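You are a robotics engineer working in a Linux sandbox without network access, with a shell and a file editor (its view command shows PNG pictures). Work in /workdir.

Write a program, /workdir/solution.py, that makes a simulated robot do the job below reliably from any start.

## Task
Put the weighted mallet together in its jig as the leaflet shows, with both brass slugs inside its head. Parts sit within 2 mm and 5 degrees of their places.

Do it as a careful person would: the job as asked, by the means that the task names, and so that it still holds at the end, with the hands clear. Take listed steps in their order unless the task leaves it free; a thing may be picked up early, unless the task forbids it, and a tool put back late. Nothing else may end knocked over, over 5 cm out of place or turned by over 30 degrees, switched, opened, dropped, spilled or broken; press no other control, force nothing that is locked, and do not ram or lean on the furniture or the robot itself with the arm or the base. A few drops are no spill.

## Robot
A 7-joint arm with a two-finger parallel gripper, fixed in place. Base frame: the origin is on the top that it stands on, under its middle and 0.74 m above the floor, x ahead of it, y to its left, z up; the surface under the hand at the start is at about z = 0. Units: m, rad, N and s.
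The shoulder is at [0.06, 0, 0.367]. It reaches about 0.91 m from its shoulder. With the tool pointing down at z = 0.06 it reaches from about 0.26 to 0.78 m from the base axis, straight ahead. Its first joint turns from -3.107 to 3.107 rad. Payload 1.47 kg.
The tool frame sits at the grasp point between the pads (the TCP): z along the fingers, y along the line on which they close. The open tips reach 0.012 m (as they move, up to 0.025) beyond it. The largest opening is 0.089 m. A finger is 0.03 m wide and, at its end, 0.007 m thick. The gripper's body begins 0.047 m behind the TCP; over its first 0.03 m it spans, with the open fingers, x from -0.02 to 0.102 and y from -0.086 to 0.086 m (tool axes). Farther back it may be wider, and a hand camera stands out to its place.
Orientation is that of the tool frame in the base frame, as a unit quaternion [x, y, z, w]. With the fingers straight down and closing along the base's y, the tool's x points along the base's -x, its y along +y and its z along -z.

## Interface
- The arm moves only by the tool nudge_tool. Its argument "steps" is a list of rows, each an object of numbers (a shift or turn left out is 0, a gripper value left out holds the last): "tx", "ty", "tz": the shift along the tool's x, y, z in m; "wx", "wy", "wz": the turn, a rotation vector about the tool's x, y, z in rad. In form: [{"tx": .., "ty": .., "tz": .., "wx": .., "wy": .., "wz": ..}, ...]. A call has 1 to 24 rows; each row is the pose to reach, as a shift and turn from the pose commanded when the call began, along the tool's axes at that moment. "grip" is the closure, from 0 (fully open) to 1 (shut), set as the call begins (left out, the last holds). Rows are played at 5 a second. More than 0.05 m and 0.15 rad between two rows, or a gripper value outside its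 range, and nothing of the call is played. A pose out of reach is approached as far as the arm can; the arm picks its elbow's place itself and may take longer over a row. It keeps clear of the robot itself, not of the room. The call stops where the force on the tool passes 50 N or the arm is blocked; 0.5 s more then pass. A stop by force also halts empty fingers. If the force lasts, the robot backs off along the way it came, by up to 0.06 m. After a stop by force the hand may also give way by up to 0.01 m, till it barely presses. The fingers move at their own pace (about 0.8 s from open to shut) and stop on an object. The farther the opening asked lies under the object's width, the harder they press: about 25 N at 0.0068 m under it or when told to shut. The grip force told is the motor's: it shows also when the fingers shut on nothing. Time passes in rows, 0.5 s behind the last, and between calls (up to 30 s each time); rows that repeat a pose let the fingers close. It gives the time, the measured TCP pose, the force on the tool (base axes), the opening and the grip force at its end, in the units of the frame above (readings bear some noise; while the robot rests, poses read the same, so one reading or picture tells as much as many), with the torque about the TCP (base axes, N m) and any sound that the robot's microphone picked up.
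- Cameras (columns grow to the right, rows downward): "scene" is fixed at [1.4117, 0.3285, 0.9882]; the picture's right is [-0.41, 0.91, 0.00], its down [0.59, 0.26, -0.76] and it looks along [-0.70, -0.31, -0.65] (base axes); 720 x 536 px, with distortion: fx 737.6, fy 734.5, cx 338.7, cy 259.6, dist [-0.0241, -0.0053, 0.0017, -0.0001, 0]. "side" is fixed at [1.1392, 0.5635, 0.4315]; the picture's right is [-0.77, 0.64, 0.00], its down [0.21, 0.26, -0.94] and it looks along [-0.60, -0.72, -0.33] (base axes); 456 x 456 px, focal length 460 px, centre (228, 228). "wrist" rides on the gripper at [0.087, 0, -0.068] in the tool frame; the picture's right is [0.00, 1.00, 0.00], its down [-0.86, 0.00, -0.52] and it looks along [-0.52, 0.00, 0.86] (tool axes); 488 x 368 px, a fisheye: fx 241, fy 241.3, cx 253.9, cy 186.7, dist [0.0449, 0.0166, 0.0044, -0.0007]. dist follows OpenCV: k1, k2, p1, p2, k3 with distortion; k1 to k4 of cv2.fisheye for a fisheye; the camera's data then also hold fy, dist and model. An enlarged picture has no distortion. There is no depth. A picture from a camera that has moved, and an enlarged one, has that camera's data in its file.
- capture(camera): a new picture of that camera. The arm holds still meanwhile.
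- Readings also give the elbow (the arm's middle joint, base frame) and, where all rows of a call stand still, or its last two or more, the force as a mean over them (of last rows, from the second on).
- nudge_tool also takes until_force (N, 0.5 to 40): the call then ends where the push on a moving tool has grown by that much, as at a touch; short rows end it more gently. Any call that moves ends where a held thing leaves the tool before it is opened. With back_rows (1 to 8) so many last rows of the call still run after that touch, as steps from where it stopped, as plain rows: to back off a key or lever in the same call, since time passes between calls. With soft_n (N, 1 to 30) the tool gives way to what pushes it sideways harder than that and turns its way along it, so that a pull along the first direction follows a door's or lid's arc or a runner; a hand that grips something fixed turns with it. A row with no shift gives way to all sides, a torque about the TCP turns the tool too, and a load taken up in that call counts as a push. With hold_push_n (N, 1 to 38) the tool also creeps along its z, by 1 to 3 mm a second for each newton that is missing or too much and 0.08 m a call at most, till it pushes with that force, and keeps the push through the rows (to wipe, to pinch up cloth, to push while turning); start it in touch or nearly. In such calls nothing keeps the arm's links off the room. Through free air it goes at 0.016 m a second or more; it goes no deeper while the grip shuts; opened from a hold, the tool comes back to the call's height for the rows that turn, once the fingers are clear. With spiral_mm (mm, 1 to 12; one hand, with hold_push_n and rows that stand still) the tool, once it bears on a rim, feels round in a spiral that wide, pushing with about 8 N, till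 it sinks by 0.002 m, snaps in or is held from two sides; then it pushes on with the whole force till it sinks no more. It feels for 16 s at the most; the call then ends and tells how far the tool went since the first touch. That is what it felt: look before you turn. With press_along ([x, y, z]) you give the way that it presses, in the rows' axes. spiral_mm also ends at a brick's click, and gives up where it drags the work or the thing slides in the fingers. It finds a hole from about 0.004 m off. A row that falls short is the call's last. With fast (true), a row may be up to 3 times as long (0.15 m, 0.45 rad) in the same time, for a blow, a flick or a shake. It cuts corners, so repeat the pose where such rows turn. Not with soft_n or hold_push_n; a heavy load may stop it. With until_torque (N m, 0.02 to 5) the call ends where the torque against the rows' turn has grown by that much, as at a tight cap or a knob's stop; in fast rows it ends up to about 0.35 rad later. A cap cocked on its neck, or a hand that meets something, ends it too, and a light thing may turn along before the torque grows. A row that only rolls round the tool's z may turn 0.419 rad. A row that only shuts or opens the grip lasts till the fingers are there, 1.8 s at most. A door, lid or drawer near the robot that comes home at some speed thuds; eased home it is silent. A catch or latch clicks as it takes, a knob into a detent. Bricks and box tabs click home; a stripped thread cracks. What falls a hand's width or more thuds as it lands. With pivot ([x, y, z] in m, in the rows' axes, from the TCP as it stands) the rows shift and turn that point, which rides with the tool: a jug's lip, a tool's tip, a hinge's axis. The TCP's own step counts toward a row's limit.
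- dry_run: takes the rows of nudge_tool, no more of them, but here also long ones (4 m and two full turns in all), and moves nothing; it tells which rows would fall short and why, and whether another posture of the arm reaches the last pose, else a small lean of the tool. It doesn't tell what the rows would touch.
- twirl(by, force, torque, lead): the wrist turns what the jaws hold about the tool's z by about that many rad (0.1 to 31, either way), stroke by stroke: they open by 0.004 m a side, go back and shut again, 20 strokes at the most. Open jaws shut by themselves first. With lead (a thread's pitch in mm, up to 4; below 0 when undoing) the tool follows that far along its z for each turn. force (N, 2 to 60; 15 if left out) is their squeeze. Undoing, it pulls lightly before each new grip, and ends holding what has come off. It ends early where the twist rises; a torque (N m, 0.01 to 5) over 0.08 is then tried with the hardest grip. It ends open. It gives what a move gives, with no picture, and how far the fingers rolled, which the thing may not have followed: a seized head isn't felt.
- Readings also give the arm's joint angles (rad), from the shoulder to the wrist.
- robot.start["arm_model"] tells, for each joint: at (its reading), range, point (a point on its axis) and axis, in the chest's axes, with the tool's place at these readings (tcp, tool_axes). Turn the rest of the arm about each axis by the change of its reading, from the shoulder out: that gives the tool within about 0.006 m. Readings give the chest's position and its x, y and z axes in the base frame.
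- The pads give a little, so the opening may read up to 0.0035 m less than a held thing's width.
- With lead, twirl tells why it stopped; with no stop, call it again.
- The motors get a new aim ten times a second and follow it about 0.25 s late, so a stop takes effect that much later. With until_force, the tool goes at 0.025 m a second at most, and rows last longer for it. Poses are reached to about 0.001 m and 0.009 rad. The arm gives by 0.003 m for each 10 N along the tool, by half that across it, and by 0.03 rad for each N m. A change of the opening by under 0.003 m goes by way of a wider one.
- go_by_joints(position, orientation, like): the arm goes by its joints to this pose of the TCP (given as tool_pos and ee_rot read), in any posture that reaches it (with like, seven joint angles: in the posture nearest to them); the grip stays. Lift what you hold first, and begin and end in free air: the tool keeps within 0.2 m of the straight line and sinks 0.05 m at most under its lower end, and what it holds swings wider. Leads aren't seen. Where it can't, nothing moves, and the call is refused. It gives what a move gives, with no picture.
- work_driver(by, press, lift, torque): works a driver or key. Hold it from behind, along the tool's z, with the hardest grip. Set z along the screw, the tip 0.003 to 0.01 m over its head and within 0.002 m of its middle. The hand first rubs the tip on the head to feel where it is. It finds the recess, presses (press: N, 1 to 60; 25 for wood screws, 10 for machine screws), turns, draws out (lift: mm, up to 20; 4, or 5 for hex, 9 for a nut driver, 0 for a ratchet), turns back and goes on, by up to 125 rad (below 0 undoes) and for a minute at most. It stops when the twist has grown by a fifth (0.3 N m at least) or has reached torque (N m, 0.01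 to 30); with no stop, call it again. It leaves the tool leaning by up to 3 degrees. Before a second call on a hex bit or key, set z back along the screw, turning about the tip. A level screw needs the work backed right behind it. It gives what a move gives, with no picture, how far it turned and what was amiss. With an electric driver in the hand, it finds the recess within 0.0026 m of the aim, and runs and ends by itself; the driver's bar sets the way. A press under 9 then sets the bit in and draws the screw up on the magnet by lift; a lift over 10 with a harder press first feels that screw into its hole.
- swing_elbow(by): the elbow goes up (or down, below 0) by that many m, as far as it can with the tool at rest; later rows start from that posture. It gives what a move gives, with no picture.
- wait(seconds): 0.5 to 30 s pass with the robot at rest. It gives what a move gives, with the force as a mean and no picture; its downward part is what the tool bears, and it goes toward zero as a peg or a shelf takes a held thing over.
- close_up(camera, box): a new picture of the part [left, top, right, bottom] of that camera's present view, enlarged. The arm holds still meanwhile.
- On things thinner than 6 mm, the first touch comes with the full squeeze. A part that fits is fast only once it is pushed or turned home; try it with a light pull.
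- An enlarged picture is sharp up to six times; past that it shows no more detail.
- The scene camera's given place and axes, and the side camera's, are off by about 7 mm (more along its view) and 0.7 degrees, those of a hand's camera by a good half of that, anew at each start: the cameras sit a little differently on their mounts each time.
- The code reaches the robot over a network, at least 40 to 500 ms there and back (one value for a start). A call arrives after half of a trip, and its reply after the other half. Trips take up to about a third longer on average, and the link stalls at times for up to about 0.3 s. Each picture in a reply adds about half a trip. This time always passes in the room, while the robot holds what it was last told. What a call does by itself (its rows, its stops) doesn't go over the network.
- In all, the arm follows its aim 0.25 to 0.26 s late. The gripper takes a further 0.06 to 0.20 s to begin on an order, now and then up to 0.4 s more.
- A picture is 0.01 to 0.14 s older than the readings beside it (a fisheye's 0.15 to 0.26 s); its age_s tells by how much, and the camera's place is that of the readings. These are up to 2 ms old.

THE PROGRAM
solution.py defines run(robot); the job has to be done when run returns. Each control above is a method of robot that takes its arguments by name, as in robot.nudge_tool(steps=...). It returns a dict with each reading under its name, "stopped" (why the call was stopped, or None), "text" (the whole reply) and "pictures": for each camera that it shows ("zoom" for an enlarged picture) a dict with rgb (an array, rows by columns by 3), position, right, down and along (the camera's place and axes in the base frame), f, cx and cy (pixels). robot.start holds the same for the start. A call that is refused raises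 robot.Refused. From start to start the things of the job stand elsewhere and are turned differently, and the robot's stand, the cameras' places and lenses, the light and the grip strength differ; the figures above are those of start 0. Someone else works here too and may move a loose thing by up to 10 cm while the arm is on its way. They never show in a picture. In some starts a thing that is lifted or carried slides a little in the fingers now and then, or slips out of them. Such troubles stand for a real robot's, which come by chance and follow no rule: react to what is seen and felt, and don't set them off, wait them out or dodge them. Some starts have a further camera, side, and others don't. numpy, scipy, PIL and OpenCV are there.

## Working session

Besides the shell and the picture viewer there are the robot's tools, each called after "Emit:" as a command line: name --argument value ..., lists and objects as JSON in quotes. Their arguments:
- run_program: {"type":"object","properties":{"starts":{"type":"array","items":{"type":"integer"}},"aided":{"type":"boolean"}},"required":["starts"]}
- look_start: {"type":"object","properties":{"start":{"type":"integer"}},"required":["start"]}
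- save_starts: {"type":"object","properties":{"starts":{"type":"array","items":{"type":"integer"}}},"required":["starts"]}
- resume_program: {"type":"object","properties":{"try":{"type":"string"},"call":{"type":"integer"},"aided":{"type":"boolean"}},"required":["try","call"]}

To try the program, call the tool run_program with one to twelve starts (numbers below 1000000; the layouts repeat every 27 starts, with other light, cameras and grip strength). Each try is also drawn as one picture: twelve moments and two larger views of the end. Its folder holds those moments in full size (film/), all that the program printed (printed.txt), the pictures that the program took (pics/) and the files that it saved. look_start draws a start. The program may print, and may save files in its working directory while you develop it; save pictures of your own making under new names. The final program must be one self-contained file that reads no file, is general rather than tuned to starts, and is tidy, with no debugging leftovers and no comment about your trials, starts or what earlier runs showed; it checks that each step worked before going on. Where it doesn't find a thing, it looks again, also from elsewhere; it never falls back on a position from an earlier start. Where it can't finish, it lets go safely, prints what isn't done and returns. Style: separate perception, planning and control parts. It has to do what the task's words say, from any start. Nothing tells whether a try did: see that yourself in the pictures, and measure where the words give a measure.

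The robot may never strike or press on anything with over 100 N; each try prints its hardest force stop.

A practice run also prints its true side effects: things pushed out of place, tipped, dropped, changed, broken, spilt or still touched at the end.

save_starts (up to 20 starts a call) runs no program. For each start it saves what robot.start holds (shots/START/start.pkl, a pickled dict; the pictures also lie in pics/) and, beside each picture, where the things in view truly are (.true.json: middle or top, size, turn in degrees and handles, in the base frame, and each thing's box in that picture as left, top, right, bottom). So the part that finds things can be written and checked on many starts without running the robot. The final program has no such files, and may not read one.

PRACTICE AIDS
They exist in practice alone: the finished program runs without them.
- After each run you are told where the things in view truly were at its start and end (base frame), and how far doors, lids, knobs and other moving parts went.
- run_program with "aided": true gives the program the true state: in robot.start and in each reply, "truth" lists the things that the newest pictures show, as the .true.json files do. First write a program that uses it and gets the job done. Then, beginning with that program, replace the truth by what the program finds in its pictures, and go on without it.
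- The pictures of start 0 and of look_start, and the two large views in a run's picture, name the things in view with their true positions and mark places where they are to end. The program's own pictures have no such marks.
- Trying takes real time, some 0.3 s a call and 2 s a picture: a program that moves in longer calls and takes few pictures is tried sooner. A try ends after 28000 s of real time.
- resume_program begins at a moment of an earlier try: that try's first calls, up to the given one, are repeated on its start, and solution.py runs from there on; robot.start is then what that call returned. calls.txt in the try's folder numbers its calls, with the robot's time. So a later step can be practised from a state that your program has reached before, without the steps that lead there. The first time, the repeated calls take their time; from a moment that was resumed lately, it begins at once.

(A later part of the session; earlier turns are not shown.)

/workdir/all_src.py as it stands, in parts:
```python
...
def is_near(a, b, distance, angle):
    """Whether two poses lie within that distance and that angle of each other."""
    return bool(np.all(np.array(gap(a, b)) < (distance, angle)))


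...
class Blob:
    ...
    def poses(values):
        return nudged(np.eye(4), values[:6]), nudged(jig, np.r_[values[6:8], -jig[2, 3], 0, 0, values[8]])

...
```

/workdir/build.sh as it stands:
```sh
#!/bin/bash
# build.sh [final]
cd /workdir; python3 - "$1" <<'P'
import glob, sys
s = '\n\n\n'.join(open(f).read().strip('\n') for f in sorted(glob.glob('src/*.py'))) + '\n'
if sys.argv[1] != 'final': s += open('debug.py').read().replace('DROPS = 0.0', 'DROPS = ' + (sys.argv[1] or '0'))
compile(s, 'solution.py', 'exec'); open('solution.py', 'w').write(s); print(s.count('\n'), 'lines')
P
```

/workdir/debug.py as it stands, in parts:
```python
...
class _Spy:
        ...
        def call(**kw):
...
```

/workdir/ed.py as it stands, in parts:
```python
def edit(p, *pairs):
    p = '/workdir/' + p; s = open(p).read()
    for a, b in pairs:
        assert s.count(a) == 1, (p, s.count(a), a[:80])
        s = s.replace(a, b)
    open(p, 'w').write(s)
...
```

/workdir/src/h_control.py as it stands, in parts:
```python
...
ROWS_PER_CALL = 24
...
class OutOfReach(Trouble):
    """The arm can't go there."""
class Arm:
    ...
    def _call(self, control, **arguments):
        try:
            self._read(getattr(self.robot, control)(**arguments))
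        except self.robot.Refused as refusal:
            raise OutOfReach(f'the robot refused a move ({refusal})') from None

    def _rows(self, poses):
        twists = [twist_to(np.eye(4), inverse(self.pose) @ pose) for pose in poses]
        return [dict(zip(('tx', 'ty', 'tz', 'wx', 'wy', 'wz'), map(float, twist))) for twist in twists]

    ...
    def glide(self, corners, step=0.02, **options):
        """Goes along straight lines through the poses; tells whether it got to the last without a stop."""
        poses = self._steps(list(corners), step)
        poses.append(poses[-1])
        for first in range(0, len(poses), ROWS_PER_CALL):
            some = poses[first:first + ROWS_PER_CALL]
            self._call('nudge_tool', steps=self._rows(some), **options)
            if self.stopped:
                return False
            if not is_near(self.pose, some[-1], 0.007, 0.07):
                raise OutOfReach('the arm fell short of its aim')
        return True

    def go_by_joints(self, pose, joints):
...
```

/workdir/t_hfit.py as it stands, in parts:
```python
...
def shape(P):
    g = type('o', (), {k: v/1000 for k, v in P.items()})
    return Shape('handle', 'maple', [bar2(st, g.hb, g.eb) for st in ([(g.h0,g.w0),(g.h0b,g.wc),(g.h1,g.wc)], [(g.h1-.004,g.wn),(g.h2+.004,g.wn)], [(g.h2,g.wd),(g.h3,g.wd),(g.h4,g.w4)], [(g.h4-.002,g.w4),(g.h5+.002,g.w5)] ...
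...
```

```bash
cd /workdir && cp -r src src_050 && python3 - <<'P'
from ed import edit
edit('src/h_control.py',
("""            some = poses[first:first + ROWS_PER_CALL]
            self._call('nudge_tool', steps=self._rows(some), **options)
            if self.stopped:
                return False
            if not is_near(self.pose, some[-1], 0.007, 0.07):
                raise OutOfReach('the arm fell short of its aim')
        return True
""",
"""            if not self._play(poses[first:first + ROWS_PER_CALL], options):
                return False
        return True

    def _play(self, poses, options):
        \"\"\"One call. After a push the arm's aim lies off its measured pose, so what is lacking is made up once.\"\"\"
        for rows in (poses, poses[-1:] * 2):
            self._call('nudge_tool', steps=self._rows(rows), **options)
            if self.stopped or is_near(self.pose, poses[-1], 0.007, 0.07):
                return not self.stopped
        raise OutOfReach('the arm fell short of its aim')
"""))
P
./build.sh final && python3 lint.py && cat src/c_vision.py | head -290
```

```text
2497 lines
unused: []
undefined: []
# =============================================================================
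# Perception: pictures, and fitting the outline of a model to them
# =============================================================================

# Colours as log(R/G) and log(B/G), taken relative to the green of the bench.
COLOURS = {'bench': (0.0, 0.0), 'grey': (0.10, 0.06), 'maple': (0.21, -0.18), 'brass': (0.25, -0.52),
           'walnut': (0.35, -0.11), 'red': (0.68, -0.16), 'blue': (-0.33, 0.36)}


def chroma(rgb):
    log = np.log(np.asarray(rgb, np.float32) + 4)
    return np.stack([log[..., 0] - log[..., 1], log[..., 2] - log[..., 1]], -1)


def tint_distance(tint, colour):
    """How far the tints are from a colour; one that is only deeper than the colour counts as near."""
    own = np.array(COLOURS[colour], np.float32)
    if colour in ('red', 'blue', 'brass'):
        tint = tint / np.maximum(tint @ own / (own @ own), 1)[..., None]
    return np.hypot(tint[..., 0] - own[0], tint[..., 1] - own[1])


def likeness(tint, colour):
    """From 0 to 1: how much nearer these tints are to one colour than to the others."""
    own = tint_distance(tint, colour)
    other = np.minimum.reduce([tint_distance(tint, name) for name in COLOURS if name != colour])
    return np.clip(0.5 + (other - own) / (other + own + 1e-6), 0, 1)


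class View:
    """A picture with its camera."""

    def __init__(self, picture, correction=np.eye(4), blinds=(), doubt=0.025):
        self.doubt = doubt      # how far off a place on the bench may be seen
        self.rgb = np.asarray(picture['rgb'], np.float32)
        self.height, self.width = self.rgb.shape[:2]
        axes = np.column_stack([picture['right'], picture['down'], picture['along']])
        self.given_pose = pose_of(picture['position'], Rotation.from_matrix(axes).as_matrix())
        self.pose = correction @ self.given_pose
        self.focal = np.array([picture['f'], picture.get('fy', picture['f'])], float)
        self.centre = np.array([picture['cx'], picture['cy']], float)
        self.model, self.dist = picture.get('model'), np.array(picture.get('dist', ()), float)
        self.blinds = list(blinds)
        self.smooth = cv2.GaussianBlur(self.rgb, (0, 0), 0.7)
        self.camera, self.is_enlarged, self.tint = None, False, None
        self._masks = {}

    @property
    def eye(self):
        return self.pose[:3, 3]

    def bench_tint(self):
        """The tint of the bench: the commonest one near that of the greenest pixels."""
        tint = chroma(self.smooth[::3, ::3]).reshape(-1, 2)
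        tint = tint[(self.smooth[::3, ::3, 1].ravel() > 45) & (np.abs(tint).max(1) < 0.3)]
        green = -(2 * tint[:, 0] + tint[:, 1])
        middle = np.median(tint[green >= np.percentile(green, 85)], 0)
        for _ in range(6):
            middle = np.median(tint[np.linalg.norm(tint - middle, axis=1) < 0.06], 0)
        return middle

    def balance(self, bench_tint):
        self.tint = chroma(self.smooth) - bench_tint

    def mask(self, colour):
        """For each pixel, from 0 to 1, how much it looks like the colour."""
        if colour not in self._masks:
            light = self.smooth.mean(2)
            if colour == 'paper':
                bench = np.median(light[self.mask('bench') > 0.7])
                mask = (tint_distance(self.tint, 'grey') < 0.11) * np.clip(2.5 * (light / bench - 1.15), 0, 1)
            elif colour == 'yellowish':
                mask = np.minimum(self.mask('brass') + self.mask('maple'), 1)
            elif colour == 'gleaming':
                mask = np.maximum(self.mask('yellowish'), self.smooth.min(2) > 200)
            else:
                mask = likeness(self.tint, colour) * (light > 14)
            self._masks[colour] = mask.astype(np.float32)
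        return self._masks[colour]

    def pixels(self, local):
        """Pixels of points that are given in the camera's frame."""
        if self.model == 'fisheye':
            radius = np.maximum(np.hypot(local[:, 0], local[:, 1]), 1e-9)
            angle = np.arctan2(radius, local[:, 2])
            bent = angle * np.polyval(np.r_[self.dist[::-1], 1], np.minimum(angle, 1.5) ** 2)
            plane = local[:, :2] * (bent / radius)[:, None]
        else:
            plane = local[:, :2] / np.maximum(local[:, 2:], 1e-4)
            if len(self.dist):
                k1, k2, p1, p2, k3 = self.dist
                x, y = plane.T
                r2 = np.minimum(x * x + y * y, 1.5)
                radial = 1 + r2 * (k1 + r2 * (k2 + r2 * k3))
                plane = np.column_stack([x * radial + 2 * p1 * x * y + p2 * (r2 + 2 * x * x),
                                         y * radial + p1 * (r2 + 2 * y * y) + 2 * p2 * x * y])
        return plane * self.focal + self.centre

    def project(self, points):
        return self.pixels(moved(inverse(self.pose), np.atleast_2d(points)))

    def scale_at(self, point):
        """Pixels to the metre at this point, across the line of sight."""
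        across = np.linalg.svd([point - self.eye])[2][1:] / 1000
        return np.sqrt(abs(np.linalg.det(self.project(point + across) - self.project(point)))) * 1000

    def rays(self, pixels):
        plane = ((np.atleast_2d(pixels) - self.centre) / self.focal).reshape(-1, 1, 2).astype(float)
        if self.model == 'fisheye':
            plane = cv2.fisheye.undistortPoints(plane, np.eye(3), self.dist)
        elif len(self.dist):
            plane = cv2.undistortPoints(plane, np.eye(3), self.dist)
        return unit(np.c_[plane.reshape(-1, 2), np.ones(len(plane))]) @ self.pose[:3, :3].T

    def on_level(self, pixels, height):
        """Where the pixels' rays meet a level plane."""
        rays = self.rays(pixels)
        return self.eye + rays * ((height - self.eye[2]) / np.minimum(rays[:, 2], -1e-3))[:, None]

    def shows(self, points, blinds=(), border=2, bare=False):
        """Which points are in the picture and, unless bare, behind neither the robot nor the blinds."""
        points = np.atleast_2d(points)
        u, v = self.project(points).T
        seen = (u > border) & (v > border) & (u < self.width - 1 - border) & (v < self.height - 1 - border)
        seen &= unit(points - self.eye) @ self.pose[:3, 2] > 0.45
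        if seen.any() and not bare:
            seen[seen] = ~hidden(self.eye, points[seen], self.blinds + list(blinds))
        return seen

    @staticmethod
    def sample(image, pixels):
        """The image's values at a two-dimensional array of pixels."""
        pixels = pixels.astype(np.float32)
        return cv2.remap(image, pixels[..., 0], pixels[..., 1], cv2.INTER_LINEAR, borderMode=cv2.BORDER_REPLICATE)

    def looks(self, points, colour):
        """From 0 to 1, how much the picture has the colour at each point."""
        u, v = np.round(self.project(points)).astype(int).T
        return self.mask(colour)[np.clip(v, 0, self.height - 1), np.clip(u, 0, self.width - 1)]

    def silhouette(self, pieces):
        """The pixels that convex pieces cover, each given by its corners."""
        image = np.zeros((self.height, self.width), np.uint8)
        for corners in pieces:
            hull = cv2.convexHull(np.clip(self.project(corners), -3000, 3000).astype(np.float32))
            cv2.fillConvexPoly(image, np.round(hull * 8).astype(np.int32), 1, shift=3)
        return image > 0


@dataclass
class Outline:
    """Points on the edges of a model that a view should show."""
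    points: np.ndarray      # in the model's frame
    pixels: np.ndarray
    normals: np.ndarray     # in the picture, pointing off the material
    is_rim: np.ndarray
    links: np.ndarray       # the two corners that each point lies between, and how far along


def _walk(ring, pixels, spacing):
    """Even steps round a closed ring of corners: rows of (corner, next corner, share of the way)."""
    following = np.roll(ring, -1)
    lengths = np.minimum(np.linalg.norm(pixels[following] - pixels[ring], axis=1), 2000)
    ends = np.cumsum(lengths)
    count = max(int(ends[-1] / spacing), 12)
    along = (np.arange(count) + 0.5) * ends[-1] / count
    edge = np.minimum(np.searchsorted(ends, along), len(ring) - 1)
    return np.column_stack([ring[edge], following[edge], 1 - (ends[edge] - along) / np.maximum(lengths[edge], 1e-9)])


def _depth_inside(polygon, points):
    """How deep points lie in a convex polygon that runs counterclockwise."""
    edges = unit(np.roll(polygon, -1, 0) - polygon)
    offset = points[:, None] - polygon
    return (edges[:, 0] * offset[..., 1] - edges[:, 1] * offset[..., 0]).min(1)


def outline_of(shape, pose, view, blinds=(), spacing=6.0):
    to_camera = inverse(view.pose) @ pose
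    corners = moved(to_camera, shape.corners)
    flat = corners[:, :2] / np.maximum(corners[:, 2:], 0.004) * view.focal[0]
    rings = [piece[cv2.convexHull(flat[piece].astype(np.float32), returnPoints=False).ravel()]
             for piece in shape.pieces]
    eye = inverse(to_camera)[:3, 3]
    rims = [rim for rim, side in shape.rims if unit(eye - shape.corners[rim].mean(0))[2] * side > 0.25]
    walks = [_walk(ring, flat, spacing) for ring in rings] + [_walk(rim, flat, spacing * 0.6) for rim in rims]
    owner = np.concatenate([np.full(len(walk), k) for k, walk in enumerate(walks)])
    links = np.vstack(walks)
    first, second = links[:, 0].astype(int), links[:, 1].astype(int)
    depth = np.maximum(corners[:, 2], 0.004)
    links[:, 2] = links[:, 2] * depth[first] / (links[:, 2] * depth[first] + (1 - links[:, 2]) * depth[second])
    way = shape.corners[second] - shape.corners[first]
    points = shape.corners[first] + way * links[:, 2:]
    local = moved(to_camera, points)
    pixels = view.pixels(local)
    tangents = unit(view.pixels(moved(to_camera, points + 1e-4 * unit(way))) - pixels)
    normals = np.column_stack([tangents[:, 1], -tangents[:, 0]])
    is_rim = owner >= len(rings)
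    keep = view.shows(moved(pose, points), blinds, border=4)
    beside = local[:, :2] / np.maximum(local[:, 2:], 0.004) * view.focal[0] + 1.5 * normals
    for k, ring in enumerate(rings):
        if len(rings) > 1 and len(ring) > 2:
            keep &= (owner == k) | is_rim | (_depth_inside(flat[ring], beside) < -1)
    return Outline(points[keep], pixels[keep], normals[keep], is_rim[keep], links[keep])


def find_edges(view, outline, colour, reach):
    """How far along its normal each outline point's edge lies, and whether there is one."""
    side = 3
    offsets = np.arange(-reach - side - 1, reach + side + 1.5)
    pixels = outline.pixels[:, None] + offsets[:, None] * outline.normals[:, None]
    rgb = view.sample(view.smooth, pixels)
    tint = view.sample(view.tint, pixels)
    own, away = np.sqrt(likeness(tint, colour)), tint_distance(tint, colour)
    slope = np.linalg.norm(np.gradient(rgb, axis=1), axis=2)
    light = rgb.sum(2) + 20
    inner, outer, middle = slice(0, -2 * side), slice(2 * side, None), slice(side, -side)
    darker = 2.5 * (1 - light[:, outer] / light[:, inner])
    unlike = 1.6 * (away[:, outer] - away[:, inner]) / (away[:, outer] + away[:, inner] + 0.08)
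    change = own[:, inner] * np.clip(np.where(outline.is_rim[:, None], darker, unlike), 0, 1)
    slope, offsets = slope[:, middle], offsets[middle]
    score = change * np.sqrt(slope) * np.exp(-0.5 * (offsets / (reach + 1)) ** 2)
    rows = np.arange(len(score))
    best = np.clip(score.argmax(1), 1, len(offsets) - 2)
    found = change[rows, best] > 0.3
    best = np.clip(best - 1 + slope[rows[:, None], best[:, None] + [-1, 0, 1]].argmax(1), 1, len(offsets) - 2)
    before, at, after = slope[rows[:, None], best[:, None] + [-1, 0, 1]].T
    fine = np.clip(0.5 * (before - after) / np.minimum(before - 2 * at + after, -1e-6), -0.5, 0.5)
    return offsets[best] + fine, found


@dataclass
class Fit:
    pose: np.ndarray
    support: float = 0.0        # the share of the outline at which the picture has a matching edge
    count: int = 0              # the number of outline points that were in view
    information: np.ndarray = field(default_factory=lambda: np.zeros((6, 6)))


def fit_outline(shape, guess, views, spread, axes=np.eye(3), blinds=(), reach=0.006):
    """The pose at which the shape's outline lies on the edges in the views.

    spread tells how far the pose may be from the guess, as shifts along and turns about the
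    given axes; reach is how far from the guessed outline the first search for edges goes.
    """
    both = np.kron(np.eye(2), axes)
    prior = both @ np.diag(1 / np.square(spread)) @ both.T
    fit = Fit(guess)
    for share in (1, 1, 0.6, 0.4, 0.25, 0.12, 0, 0):
        rows, misses, noises, count = [], [], [], 0
        for view in views:
            outline = outline_of(shape, fit.pose, view, blinds)
            count += len(outline.points)
            if not len(outline.points):
                continue
            per_metre = view.focal[0] / np.linalg.norm(fit.pose[:3, 3] - view.eye)
            haze = max(shape.haze * per_metre, 0.6)
            window = int(np.clip(share * reach * per_metre, 1 + 2 * haze, 70))
            offsets, found = find_edges(view, outline, shape.colour, window)
            points = moved(fit.pose, outline.points[found])
            pull = np.column_stack([((view.project(points + 1e-5 * axis) - outline.pixels[found])
                                     * outline.normals[found]).sum(1) / 1e-5 for axis in np.eye(3)])
            rows.append(np.c_[pull, np.cross(points - fit.pose[:3, 3], pull)])
            misses.append(offsets[found])
            noises.append(np.tile([haze, max(0.3 * window, 1.3 * haze), haze * np.sqrt(max(found.sum() / 25, 1))],
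                                  (found.sum(), 1)))
        if sum(map(len, misses)) < 6:
            return Fit(guess, 0.0, count)
        rows, misses, (hazes, scales, sizes) = np.vstack(rows), np.concatenate(misses), np.vstack(noises).T
        step, weights = np.zeros(6), 1 / (1 + (misses / scales / 3) ** 2)
        for _ in range(5):
            weighted = rows.T * weights / sizes ** 2
            step = np.linalg.solve(weighted @ rows + prior, weighted @ misses - prior @ twist_to(guess, fit.pose))
            weights = 1 / (1 + ((misses - rows @ step) / scales) ** 2) ** 1.5
        support = np.sum(np.abs(misses - rows @ step) < 2.5 * hazes) / count
        fit = Fit(nudged(fit.pose, step), support, count, weighted @ rows)
    return fit
```

Emit:
run_program --starts '[147,148,149,150,151,152]' --aided false

```text
start 147: the program ran to its end; ended at 577 s after 399 calls; force stops 0; side effects: none; picture: runs/051_start147/film.png
truly, at the start (base frame, m): mallet cheek middle [0.148, 0.315, 0.008], turned -49.0 degrees; mallet cheek middle [0.032, 0.49, 0.008], turned -18.0 degrees; mallet core middle [0.157, 0.5, 0.012], turned 163.0 degrees; brass slug middle [-0.028, -0.174, 0.012], turned -162.0 degrees; mallet core middle [0.246, 0.521, 0.012], turned 63.0 degrees; brass slug middle [0.163, -0.161, 0.012], turned -62.0 degrees; maple dowel middle [0.289, -0.199, 0.033], turned -101.0 degrees; maple dowel middle [0.281, -0.24, 0.033], turned -101.0 degrees; maple dowel middle [0.273, -0.282, 0.033], turned -101.0 degrees; maple dowel middle [0.265, -0.323, 0.033], turned -101.0 degrees; mallet handle middle [0.344, 0.553, 0.012], turned 91.0 degrees; mallet leaflet middle [0.541, 0.074, 0.133], turned -82.0 degrees
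truly, at the end (base frame, m): mallet cheek middle [0.225, 0.17, 0.02], turned -90.0 degrees; mallet cheek middle [0.225, 0.17, 0.06], turned -90.0 degrees; mallet core middle [0.187, 0.17, 0.04], turned 90.0 degrees; brass slug middle [0.264, 0.17, 0.04], turned 33.0 degrees; mallet core middle [0.264, 0.17, 0.04], turned 91.0 degrees; brass slug middle [0.187, 0.17, 0.04], turned 70.0 degrees; maple dowel middle [0.187, 0.189, 0.04], turned -53.0 degrees; maple dowel middle [0.187, 0.152, 0.04], turned -56.0 degrees; maple dowel middle [0.264, 0.189, 0.04], turned -56.0 degrees; maple dowel middle [0.264, 0.152, 0.04], turned -78.0 degrees; mallet handle middle [0.225, 0.068, 0.04], turned -90.0 degrees; mallet leaflet middle [0.541, 0.074, 0.133], turned -82.0 degrees
The mallet is put together.

start 148: the program ran to its end; ended at 477 s after 345 calls; force stops 0; side effects: none; picture: runs/051_start148/film.png
truly, at the start (base frame, m): mallet cheek middle [0.441, 0.164, 0.008], turned -121.0 degrees; mallet cheek middle [0.5, 0.38, 0.008], turned 6.0 degrees; mallet core middle [0.293, 0.355, 0.012], turned -69.0 degrees; brass slug middle [0.349, -0.177, 0.012], turned -18.0 degrees; mallet core middle [0.709, 0.202, 0.012], turned 85.0 degrees; maple dowel middle [0.098, -0.233, 0.033], turned -153.0 degrees; maple dowel middle [0.061, -0.252, 0.033], turned -153.0 degrees; maple dowel middle [0.023, -0.271, 0.033], turned -153.0 degrees; maple dowel middle [-0.014, -0.29, 0.033], turned -153.0 degrees; mallet handle middle [0.628, 0.032, 0.012], turned 174.0 degrees; mallet leaflet middle [0.457, -0.28, 0.133], turned -141.0 degrees; dowel rack middle [0.042, -0.261, 0.011], turned -153.0 degrees
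truly, at the end (base frame, m): mallet cheek middle [0.35, 0.032, 0.02], turned -135.0 degrees; mallet cheek middle [0.351, 0.031, 0.06], turned 45.0 degrees; mallet core middle [0.323, 0.058, 0.04], turned -135.0 degrees; brass slug middle [0.323, 0.059, 0.04], turned 12.0 degrees; mallet core middle [0.378, 0.004, 0.04], turned -135.0 degrees; maple dowel middle [0.336, 0.071, 0.04], turned -89.0 degrees; maple dowel middle [0.31, 0.045, 0.04], turned -81.0 degrees; maple dowel middle [0.391, 0.017, 0.04], turned -93.0 degrees; maple dowel middle [0.365, -0.009, 0.04], turned -34.0 degrees; mallet handle middle [0.279, -0.04, 0.04], turned -135.0 degrees; mallet leaflet middle [0.457, -0.28, 0.133], turned -141.0 degrees
The mallet is put together.

start 149: the program ran to its end; ended at 517 s after 372 calls; force stops 0; side effects: none; picture: runs/051_start149/film.png
truly, at the start (base frame, m): mallet cheek middle [0.341, 0.23, 0.008], turned -138.0 degrees; mallet cheek middle [0.442, 0.289, 0.008], turned -136.0 degrees; mallet core middle [0.523, 0.183, 0.012], turned -150.0 degrees; brass slug middle [0.25, -0.269, 0.012], turned -178.0 degrees; mallet core middle [0.598, 0.302, 0.012], turned 41.0 degrees; brass slug middle [-0.074, -0.204, 0.012], turned 124.0 degrees; maple dowel middle [0.138, -0.257, 0.033], turned -143.0 degrees; maple dowel middle [0.104, -0.282, 0.033], turned -143.0 degrees; maple dowel middle [0.071, -0.308, 0.033], turned -143.0 degrees; maple dowel middle [0.038, -0.333, 0.033], turned -143.0 degrees; mallet handle middle [0.578, 0.04, 0.012], turned -144.0 degrees
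truly, at the end (base frame, m): mallet cheek middle [0.35, 0.031, 0.02], turned -135.0 degrees; mallet cheek middle [0.351, 0.031, 0.06], turned -135.0 degrees; mallet core middle [0.323, 0.059, 0.04], turned -135.0 degrees; brass slug middle [0.323, 0.059, 0.04], turned -125.0 degrees; mallet core middle [0.377, 0.004, 0.04], turned -135.0 degrees; maple dowel middle [0.336, 0.072, 0.04], turned -55.0 degrees; maple dowel middle [0.31, 0.046, 0.04], turned -55.0 degrees; maple dowel middle [0.391, 0.017, 0.04], turned -79.0 degrees; maple dowel middle [0.365, -0.009, 0.04], turned -78.0 degrees; mallet handle middle [0.279, -0.04, 0.04], turned -135.0 degrees; mallet leaflet middle [0.56, -0.236, 0.133], turned -136.0 degrees
The mallet is put together.

start 150: the program ran to its end; ended at 755 s after 424 calls; force stops 0; side effects: none; picture: runs/051_start150/film.png
truly, at the start (base frame, m): mallet cheek middle [0.511, 0.457, 0.008], turned 121.0 degrees; mallet cheek middle [0.417, 0.321, 0.008], turned 174.0 degrees; mallet core middle [0.653, 0.363, 0.012], turned -147.0 degrees; brass slug middle [0.463, -0.062, 0.012], turned 127.0 degrees; mallet core middle [0.792, 0.272, 0.012], turned 126.0 degrees; brass slug middle [0.157, -0.012, 0.012], turned 54.0 degrees; maple dowel middle [0.224, -0.186, 0.033], turned -160.0 degrees; maple dowel middle [0.184, -0.2, 0.033], turned -160.0 degrees; maple dowel middle [0.145, -0.214, 0.033], turned -160.0 degrees; maple dowel middle [0.105, -0.229, 0.033], turned -160.0 degrees; mallet handle middle [0.7, 0.139, 0.012], turned 122.0 degrees; mallet leaflet middle [0.619, -0.18, 0.133], turned -138.0 degrees
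truly, at the end (base frame, m): mallet cheek middle [0.421, 0.103, 0.06], turned 45.0 degrees; mallet cheek middle [0.421, 0.103, 0.02], turned -135.0 degrees; mallet core middle [0.394, 0.131, 0.04], turned 45.0 degrees; brass slug middle [0.393, 0.131, 0.04], turned 103.0 degrees; mallet core middle [0.448, 0.076, 0.04], turned -135.0 degrees; brass slug middle [0.448, 0.076, 0.04], turned 92.0 degrees; maple dowel middle [0.406, 0.143, 0.04], turned -145.0 degrees; maple dowel middle [0.38, 0.117, 0.04], turned -122.0 degrees; maple dowel middle [0.461, 0.089, 0.04], turned -146.0 degrees; maple dowel middle [0.435, 0.062, 0.04], turned -124.0 degrees; mallet handle middle [0.349, 0.031, 0.04], turned -135.0 degrees; mallet leaflet middle [0.619, -0.18, 0.133], turned -138.0 degrees
right slug: the slug has left the fingers
The mallet is put together.

start 151: the program ran to its end; ended at 495 s after 351 calls; force stops 0; side effects: none; picture: runs/051_start151/film.png
truly, at the start (base frame, m): mallet cheek middle [0.58, -0.174, 0.008], turned -173.0 degrees; mallet cheek middle [0.684, -0.104, 0.008], turned -153.0 degrees; mallet core middle [0.814, -0.239, 0.012], turned -166.0 degrees; brass slug middle [0.245, -0.01, 0.012], turned -33.0 degrees; mallet core middle [0.758, 0.028, 0.012], turned 97.0 degrees; brass slug middle [0.273, -0.053, 0.012], turned 148.0 degrees; maple dowel middle [0.12, -0.228, 0.033], turned 159.0 degrees; maple dowel middle [0.081, -0.212, 0.033], turned 159.0 degrees; maple dowel middle [0.042, -0.197, 0.033], turned 159.0 degrees; maple dowel middle [0.003, -0.182, 0.033], turned 159.0 degrees; mallet handle middle [0.73, -0.328, 0.012], turned 178.0 degrees
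truly, at the end (base frame, m): mallet cheek middle [0.47, -0.225, 0.02], turned 180.0 degrees; mallet cheek middle [0.47, -0.225, 0.06], turned 180.0 degrees; mallet core middle [0.469, -0.187, 0.04], turned 0.0 degrees; brass slug middle [0.469, -0.263, 0.04], turned -34.0 degrees; mallet core middle [0.469, -0.264, 0.04], turned 0.0 degrees; brass slug middle [0.47, -0.186, 0.04], turned 169.0 degrees; maple dowel middle [0.488, -0.186, 0.04], turned -168.0 degrees; maple dowel middle [0.451, -0.187, 0.04], turned 169.0 degrees; maple dowel middle [0.488, -0.264, 0.04], turned 79.0 degrees; maple dowel middle [0.451, -0.263, 0.04], turned 169.0 degrees; mallet handle middle [0.369, -0.225, 0.04], turned 180.0 degrees; mallet leaflet middle [0.504, -0.51, 0.133], turned -170.0 degrees
The mallet is put together.

start 152: the program ran to its end; ended at 546 s after 327 calls; force stops 0; side effects: none; picture: runs/051_start152/film.png
truly, at the start (base frame, m): mallet cheek middle [0.29, -0.164, 0.008], turned 54.0 degrees; mallet cheek middle [0.626, -0.165, 0.008], turned 107.0 degrees; mallet core middle [0.795, -0.364, 0.012], turned -75.0 degrees; brass slug middle [0.401, 0.074, 0.012], turned 83.0 degrees; mallet core middle [0.69, -0.273, 0.012], turned -151.0 degrees; brass slug middle [0.364, 0.234, 0.012], turned -155.0 degrees; maple dowel middle [0.249, 0.103, 0.033], turned 119.0 degrees; maple dowel middle [0.229, 0.14, 0.033], turned 119.0 degrees; maple dowel middle [0.209, 0.177, 0.033], turned 119.0 degrees; maple dowel middle [0.188, 0.214, 0.033], turned 119.0 degrees; mallet handle middle [0.593, -0.467, 0.012], turned 121.0 degrees; mallet leaflet middle [0.248, -0.395, 0.133], turned 143.0 degrees
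truly, at the end (base frame, m): mallet cheek middle [0.457, -0.137, 0.02], turned 135.0 degrees; mallet cheek middle [0.456, -0.138, 0.06], turned 135.0 degrees; mallet core middle [0.429, -0.165, 0.04], turned 136.0 degrees; brass slug middle [0.484, -0.11, 0.04], turned 14.0 degrees; mallet core middle [0.484, -0.11, 0.04], turned 135.0 degrees; brass slug middle [0.43, -0.165, 0.04], turned 149.0 degrees; maple dowel middle [0.497, -0.124, 0.04], turned 79.0 degrees; maple dowel middle [0.471, -0.097, 0.04], turned 79.0 degrees; maple dowel middle [0.442, -0.178, 0.04], turned 123.0 degrees; maple dowel middle [0.416, -0.152, 0.04], turned 101.0 degrees; mallet handle middle [0.384, -0.066, 0.04], turned 135.0 degrees; mallet leaflet middle [0.248, -0.395, 0.133], turned 143.0 degrees
The mallet is put together.
```

```bash
cd /workdir && ls runs/051_start148 runs/051_start148/film && ls runs/051_start148/pics | tail -30 && cat t_slugs.py | head -40
```

```text
runs/051_start148:
calls.txt
film
film.png
pics
printed.txt
solution.py

runs/051_start148/film:
00_0s.png
01_25s.png
02_54s.png
03_80s.png
04_104s.png
05_136s.png
06_162s.png
07_204s.png
08_255s.png
09_319s.png
10_402s.png
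11_477s.png
346_zoom.json
346_zoom.png
347_wrist.json
347_wrist.png
348_zoom.json
348_zoom.png
349_wrist.json
349_wrist.png
354_wrist.json
354_wrist.png
355_zoom.json
355_zoom.png
366_zoom.json
366_zoom.png
367_wrist.json
367_wrist.png
370_zoom.json
370_zoom.png
371_wrist.json
371_wrist.png
374_zoom.json
374_zoom.png
375_wrist.json
375_wrist.png
381_zoom.json
381_zoom.png
383_wrist.json
383_wrist.png
387_wrist.json
387_wrist.png
import pickle, glob, sys, numpy as np
for d in sorted(sum((glob.glob(f'runs/{r}_start*') for r in sys.argv[1:]),[])):
    L=pickle.load(open(d+'/log.pkl','rb'))
    e=[e for e in L if e['tag']=='seated' and e['shape']=='handle'][-1]
    o=e['guess'][:3,3]-e['guess'][:3,0]*0.1015
    last=[x for x in L if x['n']>=e['n']]
    print(d[5:], [[np.round(e['guess'][:3,:3].T@(np.array(t['centre'])-o)*1e3).tolist() for t in x['truth'] if 'slug' in t['name']] for x in (last[0], last[-1])])
```

View /workdir/runs/051_start148/film.png

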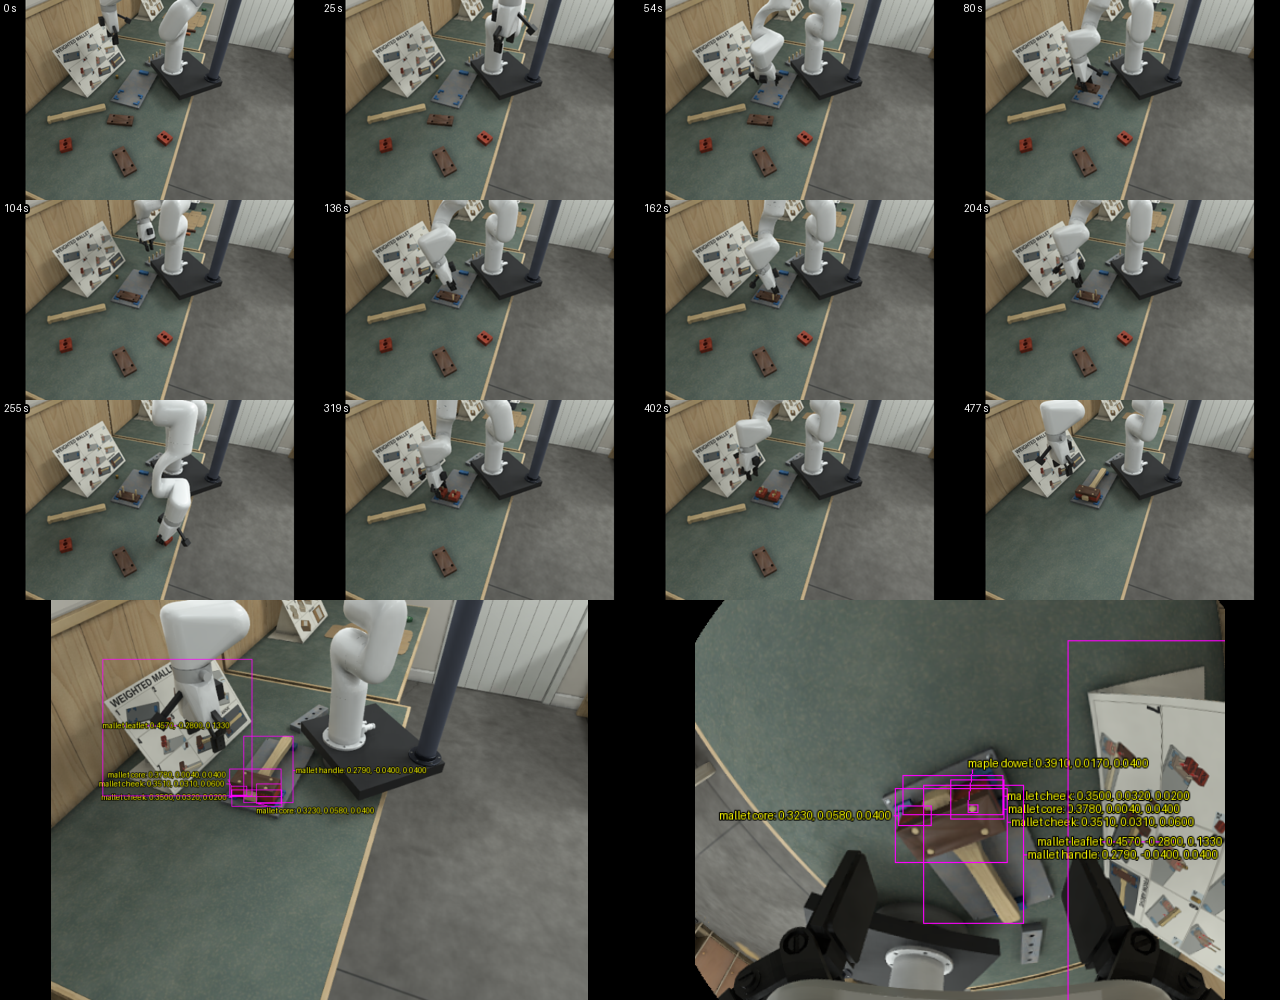

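```bash
cd /workdir && tail -45 runs/051_start148/calls.txt | cut -c1-150; cat runs/051_start148/pics/355_zoom.json | head -30
```

```text
301 427.7 s close_up
302 427.9 s capture
303 429.2 s nudge_tool
304 430.3 s nudge_tool
305 432.3 s nudge_tool
306 432.4 s close_up
307 432.6 s capture
308 433.0 s close_up
309 433.2 s capture
310 435.4 s nudge_tool
311 436.9 s go_by_joints
312 438.2 s go_by_joints
313 439.4 s wait
314 439.5 s capture
315 439.8 s close_up
316 440.4 s dry_run
317 441.4 s nudge_tool
318 445.1 s nudge_tool
319 446.3 s nudge_tool
320 448.0 s nudge_tool
321 450.4 s nudge_tool
322 452.3 s go_by_joints
323 453.9 s go_by_joints
324 455.1 s wait
325 455.2 s close_up
326 455.4 s capture
327 455.7 s dry_run
328 456.9 s nudge_tool
329 457.1 s close_up
330 457.3 s capture
331 458.5 s nudge_tool
332 461.8 s nudge_tool
333 461.9 s close_up
334 462.1 s capture
335 464.6 s nudge_tool
336 465.6 s nudge_tool
337 466.7 s nudge_tool
338 468.1 s nudge_tool
339 469.7 s nudge_tool
340 469.9 s close_up
341 470.1 s capture
342 474.2 s go_by_joints
343 475.3 s wait
344 476.6 s nudge_tool
345 476.7 s capture
{"position": [0.4928, 0.4521, 0.1879], "right": [0.995, 0.099, -0.0044], "down": [0.0939, -0.9272, 0.3626], "along": [0.0318, -0.3612, -0.932], "f": 606.5, "cx": 249.4, "cy": 257.7, "age_s": 0.229}
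```

```bash
cd /workdir && cat > t_open.py <<'P'
"""Montage: for each try, the last enlarged picture before the upper cheek is fetched."""
import glob, sys, re, cv2, numpy as np, os
dirs = sorted(sum((glob.glob(f'runs/{r}_start*') for r in sys.argv[1:]), []), key=lambda d: (d[5:8], int(d.split('start')[1])))
tiles = []
for d in dirs:
    calls = [l.split()[-1] for l in open(d + '/calls.txt') if l.strip() and l.split()[0].isdigit()]
    zooms = sorted(glob.glob(d + '/pics/*_zoom.png'), key=lambda p: int(os.path.basename(p).split('_')[0]))
    best = None
    for p in zooms[::-1][:40]:
        im = cv2.imread(p).astype(np.float32) + 4
        rg, bg = np.log(im[..., 2] / im[..., 1]), np.log(im[..., 0] / im[..., 1])
        red = np.mean((rg > 0.55) & (im[..., 2] > 60)); wal = np.mean((rg > 0.2) & (rg < 0.45) & (im[..., 2] < 110) & (bg > -0.3))
        if red > 0.02 and red > 0.5 * wal:
            best = p; break
    im = cv2.imread(best)
    im = cv2.resize(im, (400, 400 * im.shape[0] // im.shape[1]))
    tile = np.zeros((400, 400, 3), np.uint8); tile[:min(400, im.shape[0])] = im[:400]
    cv2.putText(tile, d[5:] + ' ' + os.path.basename(best)[:3], (5, 20), 0, 0.6, (0, 255, 255), 2)
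    tiles.append(tile)
while len(tiles) % 3: tiles.append(np.zeros((400, 400, 3), np.uint8))
cv2.imwrite('v/open.png', np.vstack([np.hstack(tiles[k:k + 3]) for k in range(0, len(tiles), 3)]))
P
python3 t_open.py 051
```

```text
(no output)
```

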